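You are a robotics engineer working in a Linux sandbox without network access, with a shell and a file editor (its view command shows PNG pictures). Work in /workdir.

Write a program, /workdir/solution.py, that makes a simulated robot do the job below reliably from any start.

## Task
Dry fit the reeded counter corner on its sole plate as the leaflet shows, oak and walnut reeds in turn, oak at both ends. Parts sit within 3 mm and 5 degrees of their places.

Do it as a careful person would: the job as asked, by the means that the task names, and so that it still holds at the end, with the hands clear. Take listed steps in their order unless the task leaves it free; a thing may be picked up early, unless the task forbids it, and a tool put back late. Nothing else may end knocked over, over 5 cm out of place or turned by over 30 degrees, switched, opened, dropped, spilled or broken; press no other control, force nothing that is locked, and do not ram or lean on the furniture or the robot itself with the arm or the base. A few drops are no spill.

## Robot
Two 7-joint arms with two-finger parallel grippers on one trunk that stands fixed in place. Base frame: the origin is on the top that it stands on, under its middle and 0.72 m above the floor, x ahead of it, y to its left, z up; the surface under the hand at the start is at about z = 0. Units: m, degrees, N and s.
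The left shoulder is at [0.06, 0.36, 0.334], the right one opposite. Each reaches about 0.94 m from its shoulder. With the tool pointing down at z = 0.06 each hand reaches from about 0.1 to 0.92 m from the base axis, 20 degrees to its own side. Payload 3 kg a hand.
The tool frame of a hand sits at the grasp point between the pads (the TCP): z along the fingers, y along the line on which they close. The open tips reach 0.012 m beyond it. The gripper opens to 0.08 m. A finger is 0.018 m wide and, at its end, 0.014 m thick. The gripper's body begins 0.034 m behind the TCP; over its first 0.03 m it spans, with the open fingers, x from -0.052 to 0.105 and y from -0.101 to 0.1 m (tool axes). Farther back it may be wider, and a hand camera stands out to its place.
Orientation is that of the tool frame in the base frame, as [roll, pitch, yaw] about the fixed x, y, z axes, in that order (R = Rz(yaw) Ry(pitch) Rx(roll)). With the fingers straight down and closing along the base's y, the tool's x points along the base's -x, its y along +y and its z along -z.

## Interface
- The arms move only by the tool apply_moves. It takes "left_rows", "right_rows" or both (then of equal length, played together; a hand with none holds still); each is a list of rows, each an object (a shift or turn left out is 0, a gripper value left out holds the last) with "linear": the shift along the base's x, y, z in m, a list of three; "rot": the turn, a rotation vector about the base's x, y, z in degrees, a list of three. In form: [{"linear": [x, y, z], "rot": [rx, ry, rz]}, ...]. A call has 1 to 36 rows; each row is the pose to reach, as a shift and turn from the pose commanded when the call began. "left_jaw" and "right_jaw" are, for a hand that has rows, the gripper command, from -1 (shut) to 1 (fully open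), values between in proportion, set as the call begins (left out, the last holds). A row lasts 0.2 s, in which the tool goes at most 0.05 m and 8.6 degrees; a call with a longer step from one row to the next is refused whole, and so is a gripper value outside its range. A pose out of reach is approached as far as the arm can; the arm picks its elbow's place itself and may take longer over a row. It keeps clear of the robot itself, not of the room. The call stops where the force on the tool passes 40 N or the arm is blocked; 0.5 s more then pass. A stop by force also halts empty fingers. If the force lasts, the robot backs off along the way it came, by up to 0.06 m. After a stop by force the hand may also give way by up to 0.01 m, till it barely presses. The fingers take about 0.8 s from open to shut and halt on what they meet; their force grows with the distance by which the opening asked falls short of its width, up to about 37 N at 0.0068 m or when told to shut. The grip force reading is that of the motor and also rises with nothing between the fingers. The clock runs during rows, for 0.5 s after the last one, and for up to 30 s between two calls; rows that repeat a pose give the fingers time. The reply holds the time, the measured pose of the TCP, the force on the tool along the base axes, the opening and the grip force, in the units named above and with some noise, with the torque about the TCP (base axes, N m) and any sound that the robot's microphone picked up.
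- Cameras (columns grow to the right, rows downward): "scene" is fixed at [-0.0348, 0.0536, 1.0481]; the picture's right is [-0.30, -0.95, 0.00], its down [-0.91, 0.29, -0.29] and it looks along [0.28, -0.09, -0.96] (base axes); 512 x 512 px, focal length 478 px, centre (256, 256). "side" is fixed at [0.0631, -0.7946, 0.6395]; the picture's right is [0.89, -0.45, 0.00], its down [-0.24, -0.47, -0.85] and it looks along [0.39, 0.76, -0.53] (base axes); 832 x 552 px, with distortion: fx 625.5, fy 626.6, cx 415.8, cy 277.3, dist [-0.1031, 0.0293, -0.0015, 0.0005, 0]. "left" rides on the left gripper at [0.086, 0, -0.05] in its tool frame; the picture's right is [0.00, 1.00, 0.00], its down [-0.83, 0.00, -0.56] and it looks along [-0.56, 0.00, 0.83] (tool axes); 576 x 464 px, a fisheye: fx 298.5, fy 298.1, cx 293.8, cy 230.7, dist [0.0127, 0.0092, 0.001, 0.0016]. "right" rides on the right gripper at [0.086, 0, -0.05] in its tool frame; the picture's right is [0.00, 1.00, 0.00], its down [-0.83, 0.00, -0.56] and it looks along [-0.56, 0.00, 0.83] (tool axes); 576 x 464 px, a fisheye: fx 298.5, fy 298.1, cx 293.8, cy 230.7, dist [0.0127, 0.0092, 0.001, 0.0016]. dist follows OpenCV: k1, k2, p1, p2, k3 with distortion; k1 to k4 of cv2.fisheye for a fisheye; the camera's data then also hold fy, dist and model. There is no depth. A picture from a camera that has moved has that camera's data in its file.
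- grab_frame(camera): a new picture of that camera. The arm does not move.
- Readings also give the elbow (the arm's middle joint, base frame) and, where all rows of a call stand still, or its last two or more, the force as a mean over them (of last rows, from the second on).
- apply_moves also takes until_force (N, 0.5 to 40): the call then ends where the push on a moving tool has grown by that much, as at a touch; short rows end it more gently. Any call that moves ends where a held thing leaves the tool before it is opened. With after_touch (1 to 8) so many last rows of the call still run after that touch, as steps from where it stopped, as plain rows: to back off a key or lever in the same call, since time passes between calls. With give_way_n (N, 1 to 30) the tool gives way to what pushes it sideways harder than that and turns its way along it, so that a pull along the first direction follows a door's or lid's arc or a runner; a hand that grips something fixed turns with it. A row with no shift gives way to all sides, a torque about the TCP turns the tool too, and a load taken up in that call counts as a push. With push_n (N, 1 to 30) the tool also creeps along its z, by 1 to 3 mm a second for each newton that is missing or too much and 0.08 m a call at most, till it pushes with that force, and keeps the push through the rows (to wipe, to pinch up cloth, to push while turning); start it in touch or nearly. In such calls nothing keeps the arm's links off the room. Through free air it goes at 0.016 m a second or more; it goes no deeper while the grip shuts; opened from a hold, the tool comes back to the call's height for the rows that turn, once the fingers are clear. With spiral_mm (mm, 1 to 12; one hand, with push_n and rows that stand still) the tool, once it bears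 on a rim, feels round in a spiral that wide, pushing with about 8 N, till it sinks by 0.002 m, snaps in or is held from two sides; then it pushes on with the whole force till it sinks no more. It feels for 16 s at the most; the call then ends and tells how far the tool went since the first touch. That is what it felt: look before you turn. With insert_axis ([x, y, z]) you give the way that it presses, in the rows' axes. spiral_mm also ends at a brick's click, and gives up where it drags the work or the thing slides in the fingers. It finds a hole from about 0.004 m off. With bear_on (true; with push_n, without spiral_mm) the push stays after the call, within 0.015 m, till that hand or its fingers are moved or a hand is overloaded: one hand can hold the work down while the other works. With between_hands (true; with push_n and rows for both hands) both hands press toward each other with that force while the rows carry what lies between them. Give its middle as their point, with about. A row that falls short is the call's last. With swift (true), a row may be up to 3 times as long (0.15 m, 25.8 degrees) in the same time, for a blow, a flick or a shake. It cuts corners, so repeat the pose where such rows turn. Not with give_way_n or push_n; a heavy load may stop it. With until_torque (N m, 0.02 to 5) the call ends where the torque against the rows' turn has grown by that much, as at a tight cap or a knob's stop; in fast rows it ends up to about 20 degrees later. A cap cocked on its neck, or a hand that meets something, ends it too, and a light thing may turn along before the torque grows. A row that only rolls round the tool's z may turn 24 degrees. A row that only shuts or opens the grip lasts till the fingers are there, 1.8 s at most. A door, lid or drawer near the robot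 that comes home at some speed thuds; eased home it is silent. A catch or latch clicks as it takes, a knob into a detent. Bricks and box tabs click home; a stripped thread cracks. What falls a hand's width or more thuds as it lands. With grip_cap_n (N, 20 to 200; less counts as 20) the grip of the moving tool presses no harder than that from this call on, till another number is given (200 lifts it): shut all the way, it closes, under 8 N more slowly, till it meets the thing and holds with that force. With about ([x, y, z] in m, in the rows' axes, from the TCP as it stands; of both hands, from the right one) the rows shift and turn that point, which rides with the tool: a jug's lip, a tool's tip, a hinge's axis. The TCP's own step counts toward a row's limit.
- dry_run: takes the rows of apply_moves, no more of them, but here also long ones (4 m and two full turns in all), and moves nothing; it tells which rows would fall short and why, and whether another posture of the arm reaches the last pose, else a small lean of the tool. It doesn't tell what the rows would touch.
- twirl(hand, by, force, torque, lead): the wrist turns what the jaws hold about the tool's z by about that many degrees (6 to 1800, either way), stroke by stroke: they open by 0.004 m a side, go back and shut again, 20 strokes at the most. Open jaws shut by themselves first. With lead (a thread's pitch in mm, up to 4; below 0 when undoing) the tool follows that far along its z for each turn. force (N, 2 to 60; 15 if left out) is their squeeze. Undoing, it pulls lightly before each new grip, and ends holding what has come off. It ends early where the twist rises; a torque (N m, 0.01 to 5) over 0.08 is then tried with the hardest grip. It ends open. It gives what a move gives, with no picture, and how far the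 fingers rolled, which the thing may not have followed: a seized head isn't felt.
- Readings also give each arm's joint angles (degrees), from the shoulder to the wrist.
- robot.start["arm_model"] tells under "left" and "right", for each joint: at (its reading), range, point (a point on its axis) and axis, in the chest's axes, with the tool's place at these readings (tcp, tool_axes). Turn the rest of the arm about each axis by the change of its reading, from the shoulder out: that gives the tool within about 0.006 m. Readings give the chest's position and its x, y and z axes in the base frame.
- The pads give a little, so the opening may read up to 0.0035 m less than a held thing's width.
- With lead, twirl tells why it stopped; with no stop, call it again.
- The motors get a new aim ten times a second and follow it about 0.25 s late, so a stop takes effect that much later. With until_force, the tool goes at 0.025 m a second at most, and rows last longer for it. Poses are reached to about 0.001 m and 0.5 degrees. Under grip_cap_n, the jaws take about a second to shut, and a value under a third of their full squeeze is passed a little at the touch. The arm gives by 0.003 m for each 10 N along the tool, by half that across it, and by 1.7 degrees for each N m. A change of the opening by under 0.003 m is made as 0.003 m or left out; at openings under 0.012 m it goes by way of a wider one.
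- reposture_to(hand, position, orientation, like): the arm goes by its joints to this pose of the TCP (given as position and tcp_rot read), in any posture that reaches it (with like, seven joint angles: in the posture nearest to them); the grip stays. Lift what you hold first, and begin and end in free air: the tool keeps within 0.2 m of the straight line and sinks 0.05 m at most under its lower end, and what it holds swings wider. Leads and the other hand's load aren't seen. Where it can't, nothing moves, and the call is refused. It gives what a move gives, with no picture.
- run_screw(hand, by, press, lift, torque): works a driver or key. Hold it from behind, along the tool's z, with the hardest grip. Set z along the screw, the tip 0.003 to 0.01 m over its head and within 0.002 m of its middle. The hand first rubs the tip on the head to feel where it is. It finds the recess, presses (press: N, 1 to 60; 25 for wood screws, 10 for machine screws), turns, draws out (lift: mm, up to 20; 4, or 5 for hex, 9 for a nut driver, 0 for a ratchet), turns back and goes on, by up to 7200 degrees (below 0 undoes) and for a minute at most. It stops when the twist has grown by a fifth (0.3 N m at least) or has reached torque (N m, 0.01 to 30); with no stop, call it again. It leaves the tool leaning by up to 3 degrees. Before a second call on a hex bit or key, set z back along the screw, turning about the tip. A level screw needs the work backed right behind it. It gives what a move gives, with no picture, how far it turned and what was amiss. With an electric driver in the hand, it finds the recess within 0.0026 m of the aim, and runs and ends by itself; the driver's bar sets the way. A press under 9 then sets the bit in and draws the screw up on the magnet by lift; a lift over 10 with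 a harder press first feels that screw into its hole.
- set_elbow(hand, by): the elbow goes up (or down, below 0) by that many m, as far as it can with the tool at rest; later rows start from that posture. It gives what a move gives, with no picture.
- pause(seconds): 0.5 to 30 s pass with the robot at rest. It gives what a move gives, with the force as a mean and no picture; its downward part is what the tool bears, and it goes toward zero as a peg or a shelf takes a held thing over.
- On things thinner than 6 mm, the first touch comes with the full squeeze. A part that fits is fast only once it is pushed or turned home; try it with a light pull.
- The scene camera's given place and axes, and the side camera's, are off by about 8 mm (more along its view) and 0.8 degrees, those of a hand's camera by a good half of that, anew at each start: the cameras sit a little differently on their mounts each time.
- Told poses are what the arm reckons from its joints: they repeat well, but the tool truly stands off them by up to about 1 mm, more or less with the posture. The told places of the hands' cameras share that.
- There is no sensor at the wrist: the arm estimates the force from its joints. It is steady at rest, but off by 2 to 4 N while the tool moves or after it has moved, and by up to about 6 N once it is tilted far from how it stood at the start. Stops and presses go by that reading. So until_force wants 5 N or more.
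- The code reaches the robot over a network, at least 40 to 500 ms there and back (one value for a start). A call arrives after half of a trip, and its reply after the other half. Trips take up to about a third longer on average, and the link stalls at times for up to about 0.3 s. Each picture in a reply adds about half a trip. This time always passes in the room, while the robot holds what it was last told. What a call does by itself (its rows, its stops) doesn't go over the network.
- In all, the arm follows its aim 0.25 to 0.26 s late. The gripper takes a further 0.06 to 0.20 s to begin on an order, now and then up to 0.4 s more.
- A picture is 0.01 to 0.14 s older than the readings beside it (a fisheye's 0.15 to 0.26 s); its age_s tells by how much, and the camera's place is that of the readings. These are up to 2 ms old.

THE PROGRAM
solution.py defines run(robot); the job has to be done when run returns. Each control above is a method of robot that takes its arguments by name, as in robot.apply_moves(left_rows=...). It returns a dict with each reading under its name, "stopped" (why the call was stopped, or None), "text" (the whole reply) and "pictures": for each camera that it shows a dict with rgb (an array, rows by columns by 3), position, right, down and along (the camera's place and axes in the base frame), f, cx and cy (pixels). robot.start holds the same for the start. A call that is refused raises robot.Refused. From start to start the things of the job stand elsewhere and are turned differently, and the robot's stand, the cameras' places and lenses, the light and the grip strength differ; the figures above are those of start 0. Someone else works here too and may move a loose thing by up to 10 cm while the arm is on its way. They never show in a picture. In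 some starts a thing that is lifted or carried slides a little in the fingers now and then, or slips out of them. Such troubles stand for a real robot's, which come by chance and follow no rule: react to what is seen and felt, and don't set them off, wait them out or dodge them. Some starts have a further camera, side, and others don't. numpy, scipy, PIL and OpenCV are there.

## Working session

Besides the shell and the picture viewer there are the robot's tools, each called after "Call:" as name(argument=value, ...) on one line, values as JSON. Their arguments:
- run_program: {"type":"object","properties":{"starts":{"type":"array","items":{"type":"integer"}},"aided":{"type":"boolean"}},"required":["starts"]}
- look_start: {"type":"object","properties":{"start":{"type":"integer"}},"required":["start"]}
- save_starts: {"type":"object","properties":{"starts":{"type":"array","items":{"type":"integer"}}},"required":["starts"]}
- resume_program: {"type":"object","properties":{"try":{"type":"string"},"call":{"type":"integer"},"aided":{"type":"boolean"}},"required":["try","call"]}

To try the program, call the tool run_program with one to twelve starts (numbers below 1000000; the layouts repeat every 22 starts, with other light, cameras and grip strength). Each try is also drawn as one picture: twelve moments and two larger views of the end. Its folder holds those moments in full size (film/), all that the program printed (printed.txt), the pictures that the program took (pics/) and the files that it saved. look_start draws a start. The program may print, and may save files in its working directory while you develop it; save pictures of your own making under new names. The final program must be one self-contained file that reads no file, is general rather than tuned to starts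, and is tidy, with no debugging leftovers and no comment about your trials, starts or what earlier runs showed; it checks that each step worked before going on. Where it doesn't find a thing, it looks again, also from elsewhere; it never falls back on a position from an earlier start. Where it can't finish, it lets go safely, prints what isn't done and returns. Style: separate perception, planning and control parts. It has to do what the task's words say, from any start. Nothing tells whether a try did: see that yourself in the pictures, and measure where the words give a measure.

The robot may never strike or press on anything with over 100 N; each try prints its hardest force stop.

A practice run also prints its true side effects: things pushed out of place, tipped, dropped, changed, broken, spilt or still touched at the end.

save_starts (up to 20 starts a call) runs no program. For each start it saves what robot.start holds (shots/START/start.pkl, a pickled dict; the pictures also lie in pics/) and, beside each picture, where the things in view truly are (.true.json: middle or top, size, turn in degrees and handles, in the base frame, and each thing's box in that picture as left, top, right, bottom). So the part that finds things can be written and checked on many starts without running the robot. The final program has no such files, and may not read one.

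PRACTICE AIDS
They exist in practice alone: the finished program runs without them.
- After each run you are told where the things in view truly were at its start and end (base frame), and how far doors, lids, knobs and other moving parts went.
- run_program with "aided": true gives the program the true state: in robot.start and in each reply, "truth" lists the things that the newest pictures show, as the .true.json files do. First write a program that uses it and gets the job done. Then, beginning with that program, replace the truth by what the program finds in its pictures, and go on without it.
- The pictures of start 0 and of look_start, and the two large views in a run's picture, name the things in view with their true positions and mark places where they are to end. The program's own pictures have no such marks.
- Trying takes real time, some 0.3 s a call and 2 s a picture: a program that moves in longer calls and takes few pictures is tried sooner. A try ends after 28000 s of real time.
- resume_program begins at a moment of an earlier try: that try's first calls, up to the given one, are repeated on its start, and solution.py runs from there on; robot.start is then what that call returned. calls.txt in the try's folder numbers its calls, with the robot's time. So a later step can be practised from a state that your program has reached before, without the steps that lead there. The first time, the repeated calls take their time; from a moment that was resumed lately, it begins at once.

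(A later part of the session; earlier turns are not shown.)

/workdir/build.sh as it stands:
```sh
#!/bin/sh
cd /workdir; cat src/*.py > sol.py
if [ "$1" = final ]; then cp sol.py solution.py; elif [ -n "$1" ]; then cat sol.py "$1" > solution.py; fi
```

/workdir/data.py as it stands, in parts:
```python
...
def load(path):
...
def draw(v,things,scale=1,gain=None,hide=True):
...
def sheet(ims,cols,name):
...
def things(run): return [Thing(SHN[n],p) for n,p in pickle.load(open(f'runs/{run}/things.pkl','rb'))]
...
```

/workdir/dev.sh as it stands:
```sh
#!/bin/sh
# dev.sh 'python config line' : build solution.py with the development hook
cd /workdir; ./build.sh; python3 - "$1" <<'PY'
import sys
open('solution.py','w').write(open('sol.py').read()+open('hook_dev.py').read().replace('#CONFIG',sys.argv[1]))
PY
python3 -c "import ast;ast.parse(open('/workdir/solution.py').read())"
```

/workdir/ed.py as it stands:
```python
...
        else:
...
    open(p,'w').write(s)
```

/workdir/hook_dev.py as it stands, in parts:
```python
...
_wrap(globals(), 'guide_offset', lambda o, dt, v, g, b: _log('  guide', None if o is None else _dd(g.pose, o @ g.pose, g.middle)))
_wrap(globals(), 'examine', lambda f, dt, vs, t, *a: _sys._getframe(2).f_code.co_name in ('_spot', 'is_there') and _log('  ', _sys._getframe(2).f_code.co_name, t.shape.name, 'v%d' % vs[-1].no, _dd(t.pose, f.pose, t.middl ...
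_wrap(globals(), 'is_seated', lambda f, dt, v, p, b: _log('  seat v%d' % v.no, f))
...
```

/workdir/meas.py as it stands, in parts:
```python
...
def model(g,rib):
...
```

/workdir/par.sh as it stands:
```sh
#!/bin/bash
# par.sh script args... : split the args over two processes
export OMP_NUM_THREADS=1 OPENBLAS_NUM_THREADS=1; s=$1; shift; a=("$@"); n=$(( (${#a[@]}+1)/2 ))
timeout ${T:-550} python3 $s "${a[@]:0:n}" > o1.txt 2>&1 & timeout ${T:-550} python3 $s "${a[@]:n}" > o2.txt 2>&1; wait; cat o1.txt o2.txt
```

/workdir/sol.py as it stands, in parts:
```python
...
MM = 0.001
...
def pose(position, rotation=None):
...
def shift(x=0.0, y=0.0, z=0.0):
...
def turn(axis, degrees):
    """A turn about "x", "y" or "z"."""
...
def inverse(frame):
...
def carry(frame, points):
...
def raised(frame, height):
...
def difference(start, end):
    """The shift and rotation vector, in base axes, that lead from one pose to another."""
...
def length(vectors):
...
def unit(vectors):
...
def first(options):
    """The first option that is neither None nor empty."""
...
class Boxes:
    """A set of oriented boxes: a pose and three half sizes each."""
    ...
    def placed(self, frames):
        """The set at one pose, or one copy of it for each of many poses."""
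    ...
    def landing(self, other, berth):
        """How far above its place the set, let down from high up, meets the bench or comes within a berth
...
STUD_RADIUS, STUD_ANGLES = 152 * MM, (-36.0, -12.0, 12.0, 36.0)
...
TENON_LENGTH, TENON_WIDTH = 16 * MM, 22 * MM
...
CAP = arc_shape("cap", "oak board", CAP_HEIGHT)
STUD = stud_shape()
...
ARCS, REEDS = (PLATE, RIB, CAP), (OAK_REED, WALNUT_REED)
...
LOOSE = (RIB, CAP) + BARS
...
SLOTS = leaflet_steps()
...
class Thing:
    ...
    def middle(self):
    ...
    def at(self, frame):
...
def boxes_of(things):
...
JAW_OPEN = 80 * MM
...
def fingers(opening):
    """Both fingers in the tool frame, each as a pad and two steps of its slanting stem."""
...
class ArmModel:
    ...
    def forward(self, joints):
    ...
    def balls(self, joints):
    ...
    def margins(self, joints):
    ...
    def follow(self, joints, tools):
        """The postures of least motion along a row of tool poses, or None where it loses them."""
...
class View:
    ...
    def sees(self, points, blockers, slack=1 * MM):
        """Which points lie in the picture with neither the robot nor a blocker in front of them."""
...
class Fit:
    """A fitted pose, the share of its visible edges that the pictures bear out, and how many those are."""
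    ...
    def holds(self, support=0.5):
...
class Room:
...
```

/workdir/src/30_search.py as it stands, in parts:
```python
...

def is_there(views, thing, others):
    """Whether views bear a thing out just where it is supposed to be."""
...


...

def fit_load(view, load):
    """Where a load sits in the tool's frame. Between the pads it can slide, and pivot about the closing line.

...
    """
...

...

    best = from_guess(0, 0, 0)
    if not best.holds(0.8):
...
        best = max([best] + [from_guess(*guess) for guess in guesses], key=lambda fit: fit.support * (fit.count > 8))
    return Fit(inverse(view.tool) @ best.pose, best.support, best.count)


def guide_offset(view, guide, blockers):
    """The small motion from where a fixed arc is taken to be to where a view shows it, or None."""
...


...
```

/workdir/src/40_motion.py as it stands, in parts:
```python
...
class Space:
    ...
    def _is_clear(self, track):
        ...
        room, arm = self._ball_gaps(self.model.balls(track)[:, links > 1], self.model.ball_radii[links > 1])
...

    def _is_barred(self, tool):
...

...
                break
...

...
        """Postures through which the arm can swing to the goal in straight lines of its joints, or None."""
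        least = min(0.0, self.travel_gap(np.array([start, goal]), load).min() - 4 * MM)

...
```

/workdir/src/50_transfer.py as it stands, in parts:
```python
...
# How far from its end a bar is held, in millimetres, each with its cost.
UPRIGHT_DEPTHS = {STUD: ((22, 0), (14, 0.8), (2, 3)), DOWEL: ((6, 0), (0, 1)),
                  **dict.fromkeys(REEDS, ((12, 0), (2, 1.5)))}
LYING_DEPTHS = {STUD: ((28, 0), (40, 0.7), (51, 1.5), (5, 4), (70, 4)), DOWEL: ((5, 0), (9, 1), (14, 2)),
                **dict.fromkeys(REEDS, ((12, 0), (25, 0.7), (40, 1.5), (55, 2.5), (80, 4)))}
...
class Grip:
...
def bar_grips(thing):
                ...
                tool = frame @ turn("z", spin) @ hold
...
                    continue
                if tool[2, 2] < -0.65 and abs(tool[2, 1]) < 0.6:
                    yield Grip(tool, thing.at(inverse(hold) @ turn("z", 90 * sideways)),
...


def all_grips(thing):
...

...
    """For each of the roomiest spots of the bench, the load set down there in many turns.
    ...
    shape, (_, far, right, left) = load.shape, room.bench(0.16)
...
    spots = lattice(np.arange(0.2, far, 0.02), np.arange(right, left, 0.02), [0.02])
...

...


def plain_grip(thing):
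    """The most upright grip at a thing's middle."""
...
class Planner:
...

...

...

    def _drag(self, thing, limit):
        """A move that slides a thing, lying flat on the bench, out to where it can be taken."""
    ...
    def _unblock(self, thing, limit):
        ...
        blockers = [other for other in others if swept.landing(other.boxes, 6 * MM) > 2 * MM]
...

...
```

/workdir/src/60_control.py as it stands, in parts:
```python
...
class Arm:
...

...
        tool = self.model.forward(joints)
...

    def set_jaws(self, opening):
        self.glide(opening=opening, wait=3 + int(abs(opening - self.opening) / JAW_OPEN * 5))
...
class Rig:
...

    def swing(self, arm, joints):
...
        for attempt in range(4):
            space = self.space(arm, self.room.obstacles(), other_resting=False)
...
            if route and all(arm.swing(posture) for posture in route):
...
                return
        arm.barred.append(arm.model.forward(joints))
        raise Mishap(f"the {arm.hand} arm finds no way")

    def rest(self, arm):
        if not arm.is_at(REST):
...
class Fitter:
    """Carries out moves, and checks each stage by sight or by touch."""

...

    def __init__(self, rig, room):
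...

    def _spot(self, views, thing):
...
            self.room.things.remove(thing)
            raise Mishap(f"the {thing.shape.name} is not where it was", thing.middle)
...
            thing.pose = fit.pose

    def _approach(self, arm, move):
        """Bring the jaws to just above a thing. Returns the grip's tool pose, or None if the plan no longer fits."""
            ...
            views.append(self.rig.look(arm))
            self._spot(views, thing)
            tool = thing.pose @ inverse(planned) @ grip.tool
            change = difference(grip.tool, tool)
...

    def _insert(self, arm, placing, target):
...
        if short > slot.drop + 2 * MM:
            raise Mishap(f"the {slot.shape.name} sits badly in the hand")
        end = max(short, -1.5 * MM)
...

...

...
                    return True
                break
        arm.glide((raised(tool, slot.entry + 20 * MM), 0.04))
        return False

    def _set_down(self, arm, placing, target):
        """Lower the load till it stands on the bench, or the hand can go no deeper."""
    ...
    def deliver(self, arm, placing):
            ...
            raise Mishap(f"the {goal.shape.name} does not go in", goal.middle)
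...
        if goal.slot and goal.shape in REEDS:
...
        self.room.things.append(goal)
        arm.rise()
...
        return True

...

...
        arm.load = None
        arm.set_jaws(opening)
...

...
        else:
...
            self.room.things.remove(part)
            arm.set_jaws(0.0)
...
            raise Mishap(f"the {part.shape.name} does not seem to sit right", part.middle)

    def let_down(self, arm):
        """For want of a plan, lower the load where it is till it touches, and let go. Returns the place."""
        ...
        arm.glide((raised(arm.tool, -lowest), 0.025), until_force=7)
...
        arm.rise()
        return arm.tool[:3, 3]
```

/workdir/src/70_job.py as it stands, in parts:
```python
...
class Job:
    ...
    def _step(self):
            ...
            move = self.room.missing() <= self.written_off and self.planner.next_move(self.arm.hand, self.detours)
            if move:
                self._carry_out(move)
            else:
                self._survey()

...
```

```bash
cd /workdir && python3 - <<'E'
def edit(p, *pairs):
    s=open(p).read()
    for a,b in pairs:
        if isinstance(a,tuple): i=s.index(a[0]); j=s.index(a[1],i); s=s[:i]+b+s[j:]
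        else:
            assert s.count(a)==1,(p,a,s.count(a)); s=s.replace(a,b)
    open(p,'w').write(s)
open('ed.py','w').write('''def edit(p, *pairs):
    p='/workdir/src/'+p; s=open(p).read()
    for a,b in pairs:
        if isinstance(a,tuple): i=s.index(a[0]); j=s.index(a[1],i); s=s[:i]+b+s[j:]
        else:
            assert s.count(a)==1,(p,a,s.count(a)); s=s.replace(a,b)
    open(p,'w').write(s)
''')
edit('src/30_search.py',(("def fit_load(","def guide_offset"),'''def fit_load(view, load):
    """Where a load sits in the tool's frame. Between the pads it can slide, and pivot about the closing line.

    The held cap shows neither holes nor ends, so it is taken to have kept its place along its arc.
    """
    sideways = (0,) if load.shape is CAP else (0, 5, -5)
    freedom = (0.2 * MM if load.shape is CAP else 3 * MM, 0.5 * MM, 3 * MM, 0.7, 5, 0.7)
    frame = view.tool @ turn("y", np.degrees(np.arctan2(-view.tool[2, 0], -view.tool[2, 2])))

    def from_guess(pivot, across, down):
        moved = frame @ shift(across * MM, 0, down * MM) @ turn("y", pivot) @ inverse(frame)
        return fit_pose([view], load.at(moved @ view.tool @ load.pose), Boxes(), freedom, 4 * MM, frame)

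    best = from_guess(0, 0, 0)
    if not best.holds(0.8):
        guesses = itertools.product((0, 5, -5, 10, -10, 16, -16, 24, -24), sideways, (0, 6, 12))
        best = max([best] + [from_guess(*guess) for guess in guesses], key=lambda fit: fit.support * (fit.count > 8))
    return Fit(inverse(view.tool) @ best.pose, best.support, best.count)


'''))
edit('src/40_motion.py',
 ('''        return (room[:, links[links > 1] < 7].min() > 10 * MM and arm.min() > ARM_BERTH
                and arm[-1].min() > SWING_BERTH and track[-1, 1] > BACKMOST)
''','''        return room[:, links[links > 1] < 7].min() > 10 * MM and arm.min() > ARM_BERTH and track[-1, 1] > BACKMOST
'''),
 ('''    def route(self, goal, load, rng, direct=True):
        """Postures through which the arm can swing to the goal in straight lines of its joints, or None."""
        start = self.present
''','''    def backed_off(self, joints):
        """A posture with the tool drawn level away from the other arm till a swing may begin or end there."""
        for _ in range(4):
            apart = self.model.balls(joints)[:, None] - self.other_centres
            gaps = length(apart) - self.model.ball_radii[:, None] - self.other_radii
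            away = unit(apart.reshape(-1, 3)[gaps.argmin()] * (1, 1, 0))
            track = self.model.follow(joints, [pose(20 * MM * away) @ self.model.forward(joints)])
            if gaps.min() > SWING_BERTH or track is None or self.model.margins(track).min() < 3:
                break
            joints = track[-1]
        return joints

    def route(self, start, goal, load, rng, direct=True):
        """Postures through which the arm can swing to the goal in straight lines of its joints, or None."""
'''))
edit('src/50_transfer.py',
 ("UPRIGHT_DEPTHS = {STUD: ((22, 0), (14, 0.8), (3, 3)),","UPRIGHT_DEPTHS = {STUD: ((22, 0), (14, 0.8), (2, 3)),"),
 ("LYING_DEPTHS = {STUD: ((28, 0), (40, 0.7), (51, 1.5), (7, 3), (70, 4)),","LYING_DEPTHS = {STUD: ((28, 0), (40, 0.7), (51, 1.5), (5, 4), (70, 4)),"),
 ('''                if tool[2, 2] < -0.65 and abs(tool[2, 1]) < 0.6:
                    yield Grip(tool, thing.at(inverse(hold) @ turn("z", 90 * sideways)),
                               TENON_WIDTH if sideways and depth < 8 * MM else width,
                               cost=cost + 1.5 * (sideways and not thing.lying))
''','''                by_tenon = sideways and depth < 8 * MM
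                if by_tenon and depth + pad_reach(lean) > TENON_LENGTH - 1.5 * MM:
                    continue
                if tool[2, 2] < -0.65 and abs(tool[2, 1]) < 0.6:
                    yield Grip(tool, thing.at(inverse(hold) @ turn("z", 90 * sideways)),
                               TENON_WIDTH if by_tenon else width, cost=cost + 1.5 * (sideways and not thing.lying))
'''),
 ('''def bench_goals(room, load, lying=False):''','''def bench_goals(room, load, lying=False, avoid=Boxes()):'''),
 ('''    obstacles = room.obstacles() + boxes_of(room.seated(slot) for slot in SLOTS)''','''    obstacles = room.obstacles() + boxes_of(room.seated(slot) for slot in SLOTS) + avoid'''),
 (('    def _to_bench(self','    def _drag('),'''    def _to_bench(self, thing, limit, avoid=Boxes()):
        """A move that sets a thing down somewhere else, upright if that can be done."""
        def elsewhere(lying, room, load):
            for goals in bench_goals(room, load, lying, avoid):
                yield [goal for goal in goals if mismatch(goal, thing) > 30 * MM]

        return first(self._transfer(self.room, thing, partial(elsewhere, lying), limit)
                     for lying in sorted({False, thing.lying}))

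'''),
 ('''        return first(self._to_bench(other, limit) or self._drag(other, limit) for other in blockers)''',
  '''        return first(self._to_bench(other, limit, swept) or self._drag(other, limit) for other in blockers)'''),
 ('''def plain_grip(thing):''','''def nudged(room, part, along, out):
    """A seated part's pose, moved along the sole plate's arc and out from its centre."""
    centre = room.plate.pose
    outward = unit((part.middle - centre[:3, 3]) * (1, 1, 0))
    return pose(out * outward) @ centre @ turn("z", np.degrees(along / STUD_RADIUS)) @ inverse(centre) @ part.pose


def plain_grip(thing):'''))
edit('src/60_control.py',
 (('    def swing(self, arm, joints):','    def rest(self'),'''    def swing(self, arm, joints):
        """Take an arm to a posture; close to the other arm it goes in a straight line."""
        for attempt in range(4):
            space = self.space(arm, self.room.obstacles(), other_resting=False)
            arm.edge_to(space.backed_off(arm.joints))
            route = space.route(arm.joints, space.backed_off(joints), arm.load, self.rng, direct=attempt != 1)
            if route and all(arm.swing(posture) for posture in route):
                arm.edge_to(joints)
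                return
        arm.barred.append(arm.model.forward(joints))
        raise Mishap(f"the {arm.hand} arm finds no way")

'''),
 ('''    def set_jaws(self, opening):''','''    def edge_to(self, joints):
        """Glide to the tool pose of a posture close by, unless the tool is about there."""
        tool = self.model.forward(joints)
        if length(difference(self.tool, tool)[:3]) > 15 * MM:
            self.glide((tool, 0.12))

    def set_jaws(self, opening):'''),
 ('''    """Carries out moves, and checks each stage by sight or by touch."""
''','''    """Carries out moves, and checks each stage by sight or by touch."""

    # Where to feel for a slot, in millimetres along the arc and out from it.
    NUDGES = sorted(itertools.product((0, 1.5, -1.5, 3, -3), (0, 1.5, -1.5)), key=lambda n: np.hypot(n[0], 1.4 * n[1]))
'''),
 ('''            self._spot(views, thing)
            tool = thing.pose''','''            self._spot(views, thing)
            tool = thing.pose'''),
 (('    def _spot(self','    def _approach('),'''    def _spot(self, views, thing):
        """Bring a thing's pose up to date from the view from above it and, later, the one from close by."""
        others = self.room.others(thing)
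        fit = examine(views, thing, others, 6 * MM if len(views) == 1 else 3 * MM)
        if not fit.holds(0.55) or len(views) > 1 and not examine(views[1:], thing.at(fit.pose), others, 3 * MM).holds(0.3):
            self.room.things.remove(thing)
            raise Mishap(f"the {thing.shape.name} is not where it was", thing.middle)
        ends_in_sight = len(views) == 1 or thing.shape is not CAP
        if ends_in_sight or mismatch(thing, thing.at(fit.pose)) > 3 * MM:
            thing.pose = fit.pose

'''),
 (('    def _insert(self','    def _set_down('),'''    def _insert(self, arm, placing, target):
        """Feel for the load's slot and push it in. Tells whether it went in as far as the hand can follow."""
        slot, hold = placing.goal.slot, inverse(arm.load.pose)
        short = self._short(arm, placing, placing.goal.pose @ hold)
        if short > slot.drop + 2 * MM:
            raise Mishap(f"the {slot.shape.name} sits badly in the hand")
        end = max(short, -1.5 * MM)
        begun = max(end, slot.entry - 7 * MM)

        def push(tool, height, speed, force):
            arm.glide((raised(tool, height), speed), until_force=force)
            return arm.tool[2, 3] - tool[2, 3] < max(height, 0.0) + 2.5 * MM

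        arm.reach((raised(target @ hold, slot.entry + 14 * MM), 0.08))
        for along, out in self.NUDGES:
            tool = nudged(self.room, placing.goal.at(target), along * MM, out * MM) @ hold
            arm.glide((raised(arm.tool, max(0.0, tool[2, 3] + slot.entry + 4 * MM - arm.tool[2, 3])), 0.03),
                      (raised(tool, slot.entry + 4 * MM), 0.025))
            if push(tool, begun, 0.01, 8 if slot.shape in ARCS else 13):
                if push(tool, end, 0.025, 14):
                    return True
                break
        arm.glide((raised(tool, slot.entry + 20 * MM), 0.04))
        return False

'''),
 (('        arm.load = None\n        arm.set_jaws(placing.opening)','    def let_down('),'''        load, opening = arm.load, self._let_go(arm, placing.opening)
        if goal.slot and goal.shape in REEDS:
            self._sink(arm, opening)
        self.room.things.append(goal)
        arm.rise()
        self._check(arm, goal, load)
        return True

    def _let_go(self, arm, least):
        """Open the jaws as wide as there is room for, so that nothing clings to a pad. Returns the opening."""
        def squeeze(opening):
            return fingers(opening).placed(arm.tool).landing(self.room.obstacles(), 4 * MM)

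        wider = (min(JAW_OPEN, arm.opening + gap * MM) for gap in (40, 30, 20))
        opening = first(opening for opening in wider if squeeze(opening) <= max(0.0, squeeze(least))) or least
        arm.load = None
        arm.set_jaws(opening)
        return opening

    def _check(self, arm, part, load):
        """See that a part is where it was put; if not, feel whether it has come up between the jaws."""
        view, others = self.rig.look(arm), self.room.others(part)
        if part.slot:
            done = is_seated(view, replace(part, pose=arm.offset @ part.pose), boxes_of(others))
        else:
            fit = examine([view], part, others, 6 * MM)
            part.pose, done = fit.pose, fit.holds(0.55)
        if not done:
            self.room.things.remove(part)
            arm.set_jaws(0.0)
            if arm.opening > 5 * MM:
                arm.load = load
                raise Mishap(f"the {part.shape.name} clung to the {arm.hand} hand")
            raise Mishap(f"the {part.shape.name} does not seem to sit right", part.middle)

'''),
 ('''        arm.load = None
        arm.set_jaws(min(JAW_OPEN, arm.opening + 12 * MM))
''','''        self._let_go(arm, min(JAW_OPEN, arm.opening + 12 * MM))
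'''))
edit('src/70_job.py',('''            self._carry_out(move) if move else self._survey()''','''            if move:
                self._carry_out(move)
            else:
                self._survey()'''))
E
./build.sh; cat > t22.py <<'E'
from st import *
# frame check, and how the near view alone rates things
import re
for run in sys.argv[1:]:
    out={}
    for line in open(f'runs/{run}/log.txt'):
        m=re.search(r'_spot (.*) v(\d+) .*sup (\S+)',line)
        if not m: continue
        v=view(run,int(m[2]))
        if v.tag!='_approach' or v.tool[2,3]>0.16: continue
        p=view(run,int(m[2])-1)
        if p.tag!='_approach' or v.call-p.call!=3: continue
        th=min([t for t in v.things if t.shape.name==m[1] and not t.slot],key=lambda t:length(t.middle[:2]-v.tool[:2,3])); oth=[t for t in v.things if t is not th]
        f=examine([p,v],th,oth,3*MM); g=examine([v],th.at(f.pose),oth,3*MM)
        out.setdefault(m[1],[]).append('%.2f/%.2f%s'%(f.support,g.support,'(v%d)'%v.no if g.support<.5 else ''))
    print(run,{k:sorted(x,key=lambda s:s[5:9])[:2] for k,x in out.items()},flush=True)
E
./par.sh t22.py 013_start5 013_start1 013_start19 013_start0 013_start11 013_start20
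```

```text
013_start5 {'cap': ['0.52/0.06(v19)', '0.94/0.72'], 'stud': ['0.87/0.84', '0.87/0.87'], 'top rib': ['0.94/0.88'], 'oak reed': ['0.95/0.94', '0.93/0.96'], 'walnut reed': ['0.95/0.94', '0.95/0.95'], 'dowel': ['0.98/0.98', '1.00/0.98']}
013_start1 {'stud': ['0.84/0.84', '0.86/0.86'], 'top rib': ['0.86/0.66', '0.96/0.91'], 'oak reed': ['0.92/0.86', '0.91/0.92'], 'walnut reed': ['0.88/0.90', '0.93/0.92'], 'dowel': ['0.66/0.51', '1.00/0.88'], 'cap': ['0.91/0.69']}
013_start19 {'stud': ['0.95/0.00(v64)', '0.85/0.81'], 'dowel': ['0.93/0.93', '0.98/0.97'], 'walnut reed': ['0.92/0.90', '0.92/0.90'], 'top rib': ['0.95/0.90'], 'oak reed': ['0.95/0.74', '0.87/0.89'], 'cap': ['0.97/0.80']}
013_start0 {'dowel': ['1.00/0.99', '1.00/1.00'], 'stud': ['0.86/0.86', '0.91/0.89'], 'top rib': ['0.98/0.96'], 'oak reed': ['0.95/0.81', '0.90/0.93'], 'walnut reed': ['0.87/0.82', '0.90/0.92'], 'cap': ['0.91/0.56']}
013_start11 {'top rib': ['0.96/0.91', '0.97/0.95'], 'dowel': ['0.95/0.95', '1.00/0.95'], 'stud': ['0.82/0.77', '0.88/0.89'], 'oak reed': ['0.91/0.93', '0.85/0.93'], 'walnut reed': ['0.92/0.86', '0.94/0.92'], 'cap': ['0.98/0.76']}
013_start20 {'dowel': ['0.94/0.00(v133)', '1.00/0.88'], 'oak reed': ['0.87/0.87', '0.90/0.92'], 'walnut reed': ['0.94/0.85', '0.95/0.92'], 'stud': ['0.78/0.81', '0.83/0.81'], 'top rib': ['0.98/0.93'], 'cap': ['0.96/0.81']}
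```

```bash
cd /workdir && python3 -c "
from st import *
ims=[]
for r,k in (('013_start5',19),('013_start19',64),('013_start20',133)):
    v=view(r,k); ims.append(draw(v,[t for t in v.things if t.shape in LOOSE]))
    th=min([t for t in v.things if t.shape in LOOSE and not t.slot],key=lambda t:length(t.middle[:2]-v.tool[:2,3])); oth=boxes_of(t for t in v.things if t is not th)
    f=fit_pose([v],th,oth,resting(.003,12),.003); print(th.shape.name,f.support,f.count,colour_match([v],th.shape.material,carry(th.pose,th.shape.skin),oth),v.sees(carry(th.pose,th.shape.skin),oth).sum())
sheet(ims,3,'a.png')"
```

```text
cap 0.05820251287051651 209.90802304198522 0.8053287 16
stud 0.9910466874080052 27.0 0.0 0
dowel 1.0 34.664809277976886 0.094097495 3
```

View /workdir/v/a.png

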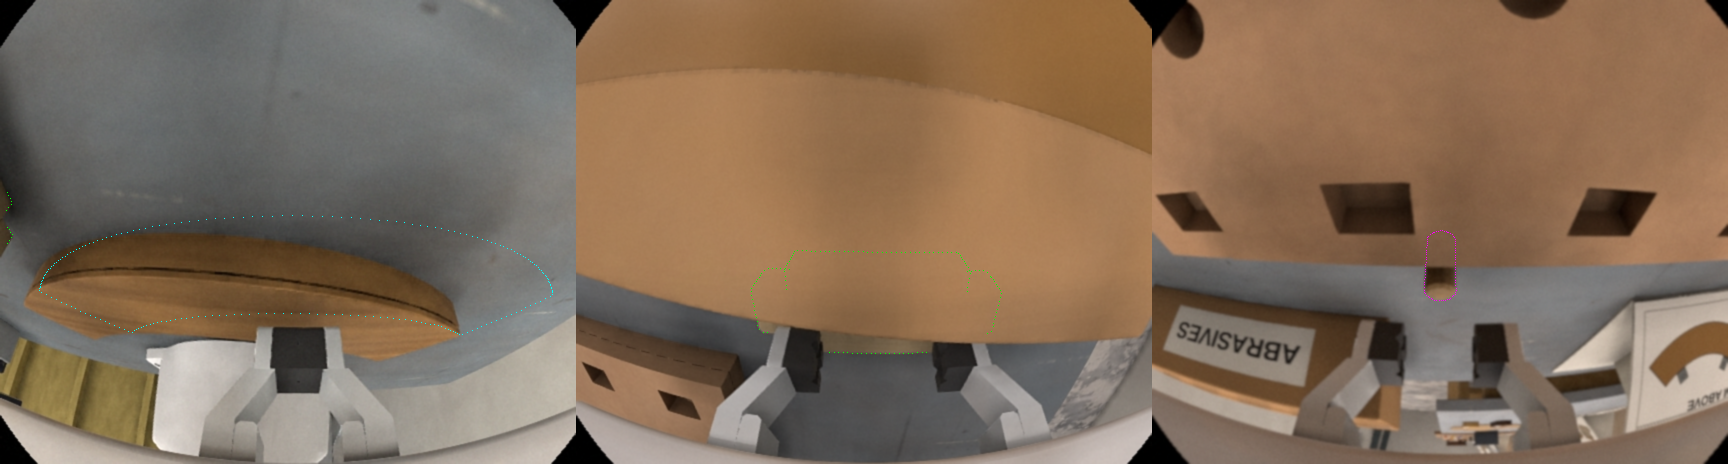

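```bash
cd /workdir && python3 - <<'E'
from ed import edit
edit('60_control.py',('''        if not fit.holds(0.55) or len(views) > 1 and not examine(views[1:], thing.at(fit.pose), others, 3 * MM).holds(0.3):
''','''        if not fit.holds(0.55) or belies(views[-1], thing.at(fit.pose), others):
'''))
edit('30_search.py',('''def is_there(views''','''def belies(view, thing, others):
    """Whether a view misses edges that it should show of a thing."""
    fit = fit_pose([view], thing, boxes_of(others), resting(2 * MM, 3), 3 * MM)
    return fit.count > 15 and fit.support < 0.3


def is_there(views'''))
s=open('hook_dev.py').read()
s=s.replace("('_spot', 'is_there')","('_spot', '_check')")
open('hook_dev.py','w').write(s)
E
./build.sh; T=570 ./par.sh t13.py  008_start12 008_start11 008_start18 007_start19 007_start1 008_start20
```

```text
008_start12: PARK cap:l 8.3/0.0/0.0 lean30[ 0.37 -0.3   0.04] | PARK dowe:l 0.0/0.0/0.0[ 0.44 -0.08  0.01] | stud:l 1.3/0.0/0.0 lean30 | stud:r 1.3/0.0/0.9 lean29 | top :r 1.1/0.0/0.3 | oak :l 0.0/0.9/0.5 | dowe:l 0.0/0.0/0.3 10s | dowe:l 6.0/0.0/0.0 lean30 27s | 46s
008_start11: PARK top :r 4.6/0.0/0.0[0.3  0.31 0.01] | PARK dowe:r 0.0/0.1/0.0[ 0.58 -0.19  0.01] | stud:r 1.7/0.3/0.0 lean15 | oak :l 0.0/0.0/1.6 | 15s
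008_start18: PARK dowe:l 0.6/0.0/0.0[0.4  0.08 0.01] | DRAG cap:l 0.0/0.0/0.0 14s[ 0.25 -0.31  0.01] | stud:l 3.8/0.0/0.0 | 22s
007_start19: PARK stud:l 2.7/0.0/0.0[0.2  0.01 0.02] | PARK waln:l 0.0/0.0/0.0[0.3  0.05 0.05] | stud:l 7.8/0.0/0.0 | PARK waln:l 0.0/0.0/0.0[ 0.4  -0.07  0.05] | PARK stud:l 1.7/0.0/3.3 lean14 7s[0.2  0.01 0.05] | DRAG stud:r 0.0/1.6/0.0 lean14[ 0.44 -0.62  0.01] | PARK stud:r 1.0/0.0/0.0 lean45[0.2  0.01 0.05] | top :r 0.5/0.0/1.3 | cap:r 3.9/1.5/0.0 lean29 | 27s
007_start1: stud:r 1.5/0.0/0.0 | PARK stud:l 5.3/0.0/0.1 lean29[0.4  0.18 0.05] | PARK top :l 2.0/1.2/0.0 lean14[ 0.39 -0.08  0.04] | oak :l 0.0/0.8/1.6 | oak :l 1.9/0.0/1.7 lean15 | PARK oak :l 0.0/0.0/0.0[0.4  0.18 0.05] | PARK oak :l 0.0/0.0/0.0[0.4  0.18 0.05] | waln:r 1.9/0.0/0.5 lean14 | waln:r 1.9/0.0/0.5 lean14 | waln:l 1.9/0.0/0.9 lean15 | PARK waln:l 0.0/0.0/0.0[0.4  0.18 0.05] | dowe:r 1.6/0.0/0.0 | dowe:r 8.1/0.0/0.3 37s | cap:r 1.9/0.5/0.0 | 65s
008_start20: PARK dowe:l 0.0/0.0/0.0 5s[0.42 0.25 0.01] | PARK dowe:l 0.0/0.0/0.3[0.2  0.03 0.01] | stud:r 1.9/0.0/1.3 lean14 | PARK stud:r 0.0/0.0/0.0[ 0.42 -0.21  0.05] | top :l 0.1/1.4/0.4 | dowe:l 0.0/0.0/0.3 7s | PARK dowe:r 1.8/0.0/0.0 4s[0.2  0.07 0.01] | dowe:l 0.0/1.7/0.3 5s | cap:r 5.8/1.3/0.0 lean30 7s | 39s
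```

```bash
cd /workdir && sed -n 61,72p mon.txt; grep Mem mon.txt | sort -k3 -n | tail -1; ./dev.sh '_STOP = lambda job: job.setbacks > 4 or _N[0] > 900 or job.effort > 28'
```

```text
12:01:08
Mem:            3984        1545        2280          13         386        2439
  RSS %CPU CMD
12:03:08
Mem:            3984        1552        2263          13         396        2432
  RSS %CPU CMD
Mem:            3984        1844        1923          13         444        2140
```

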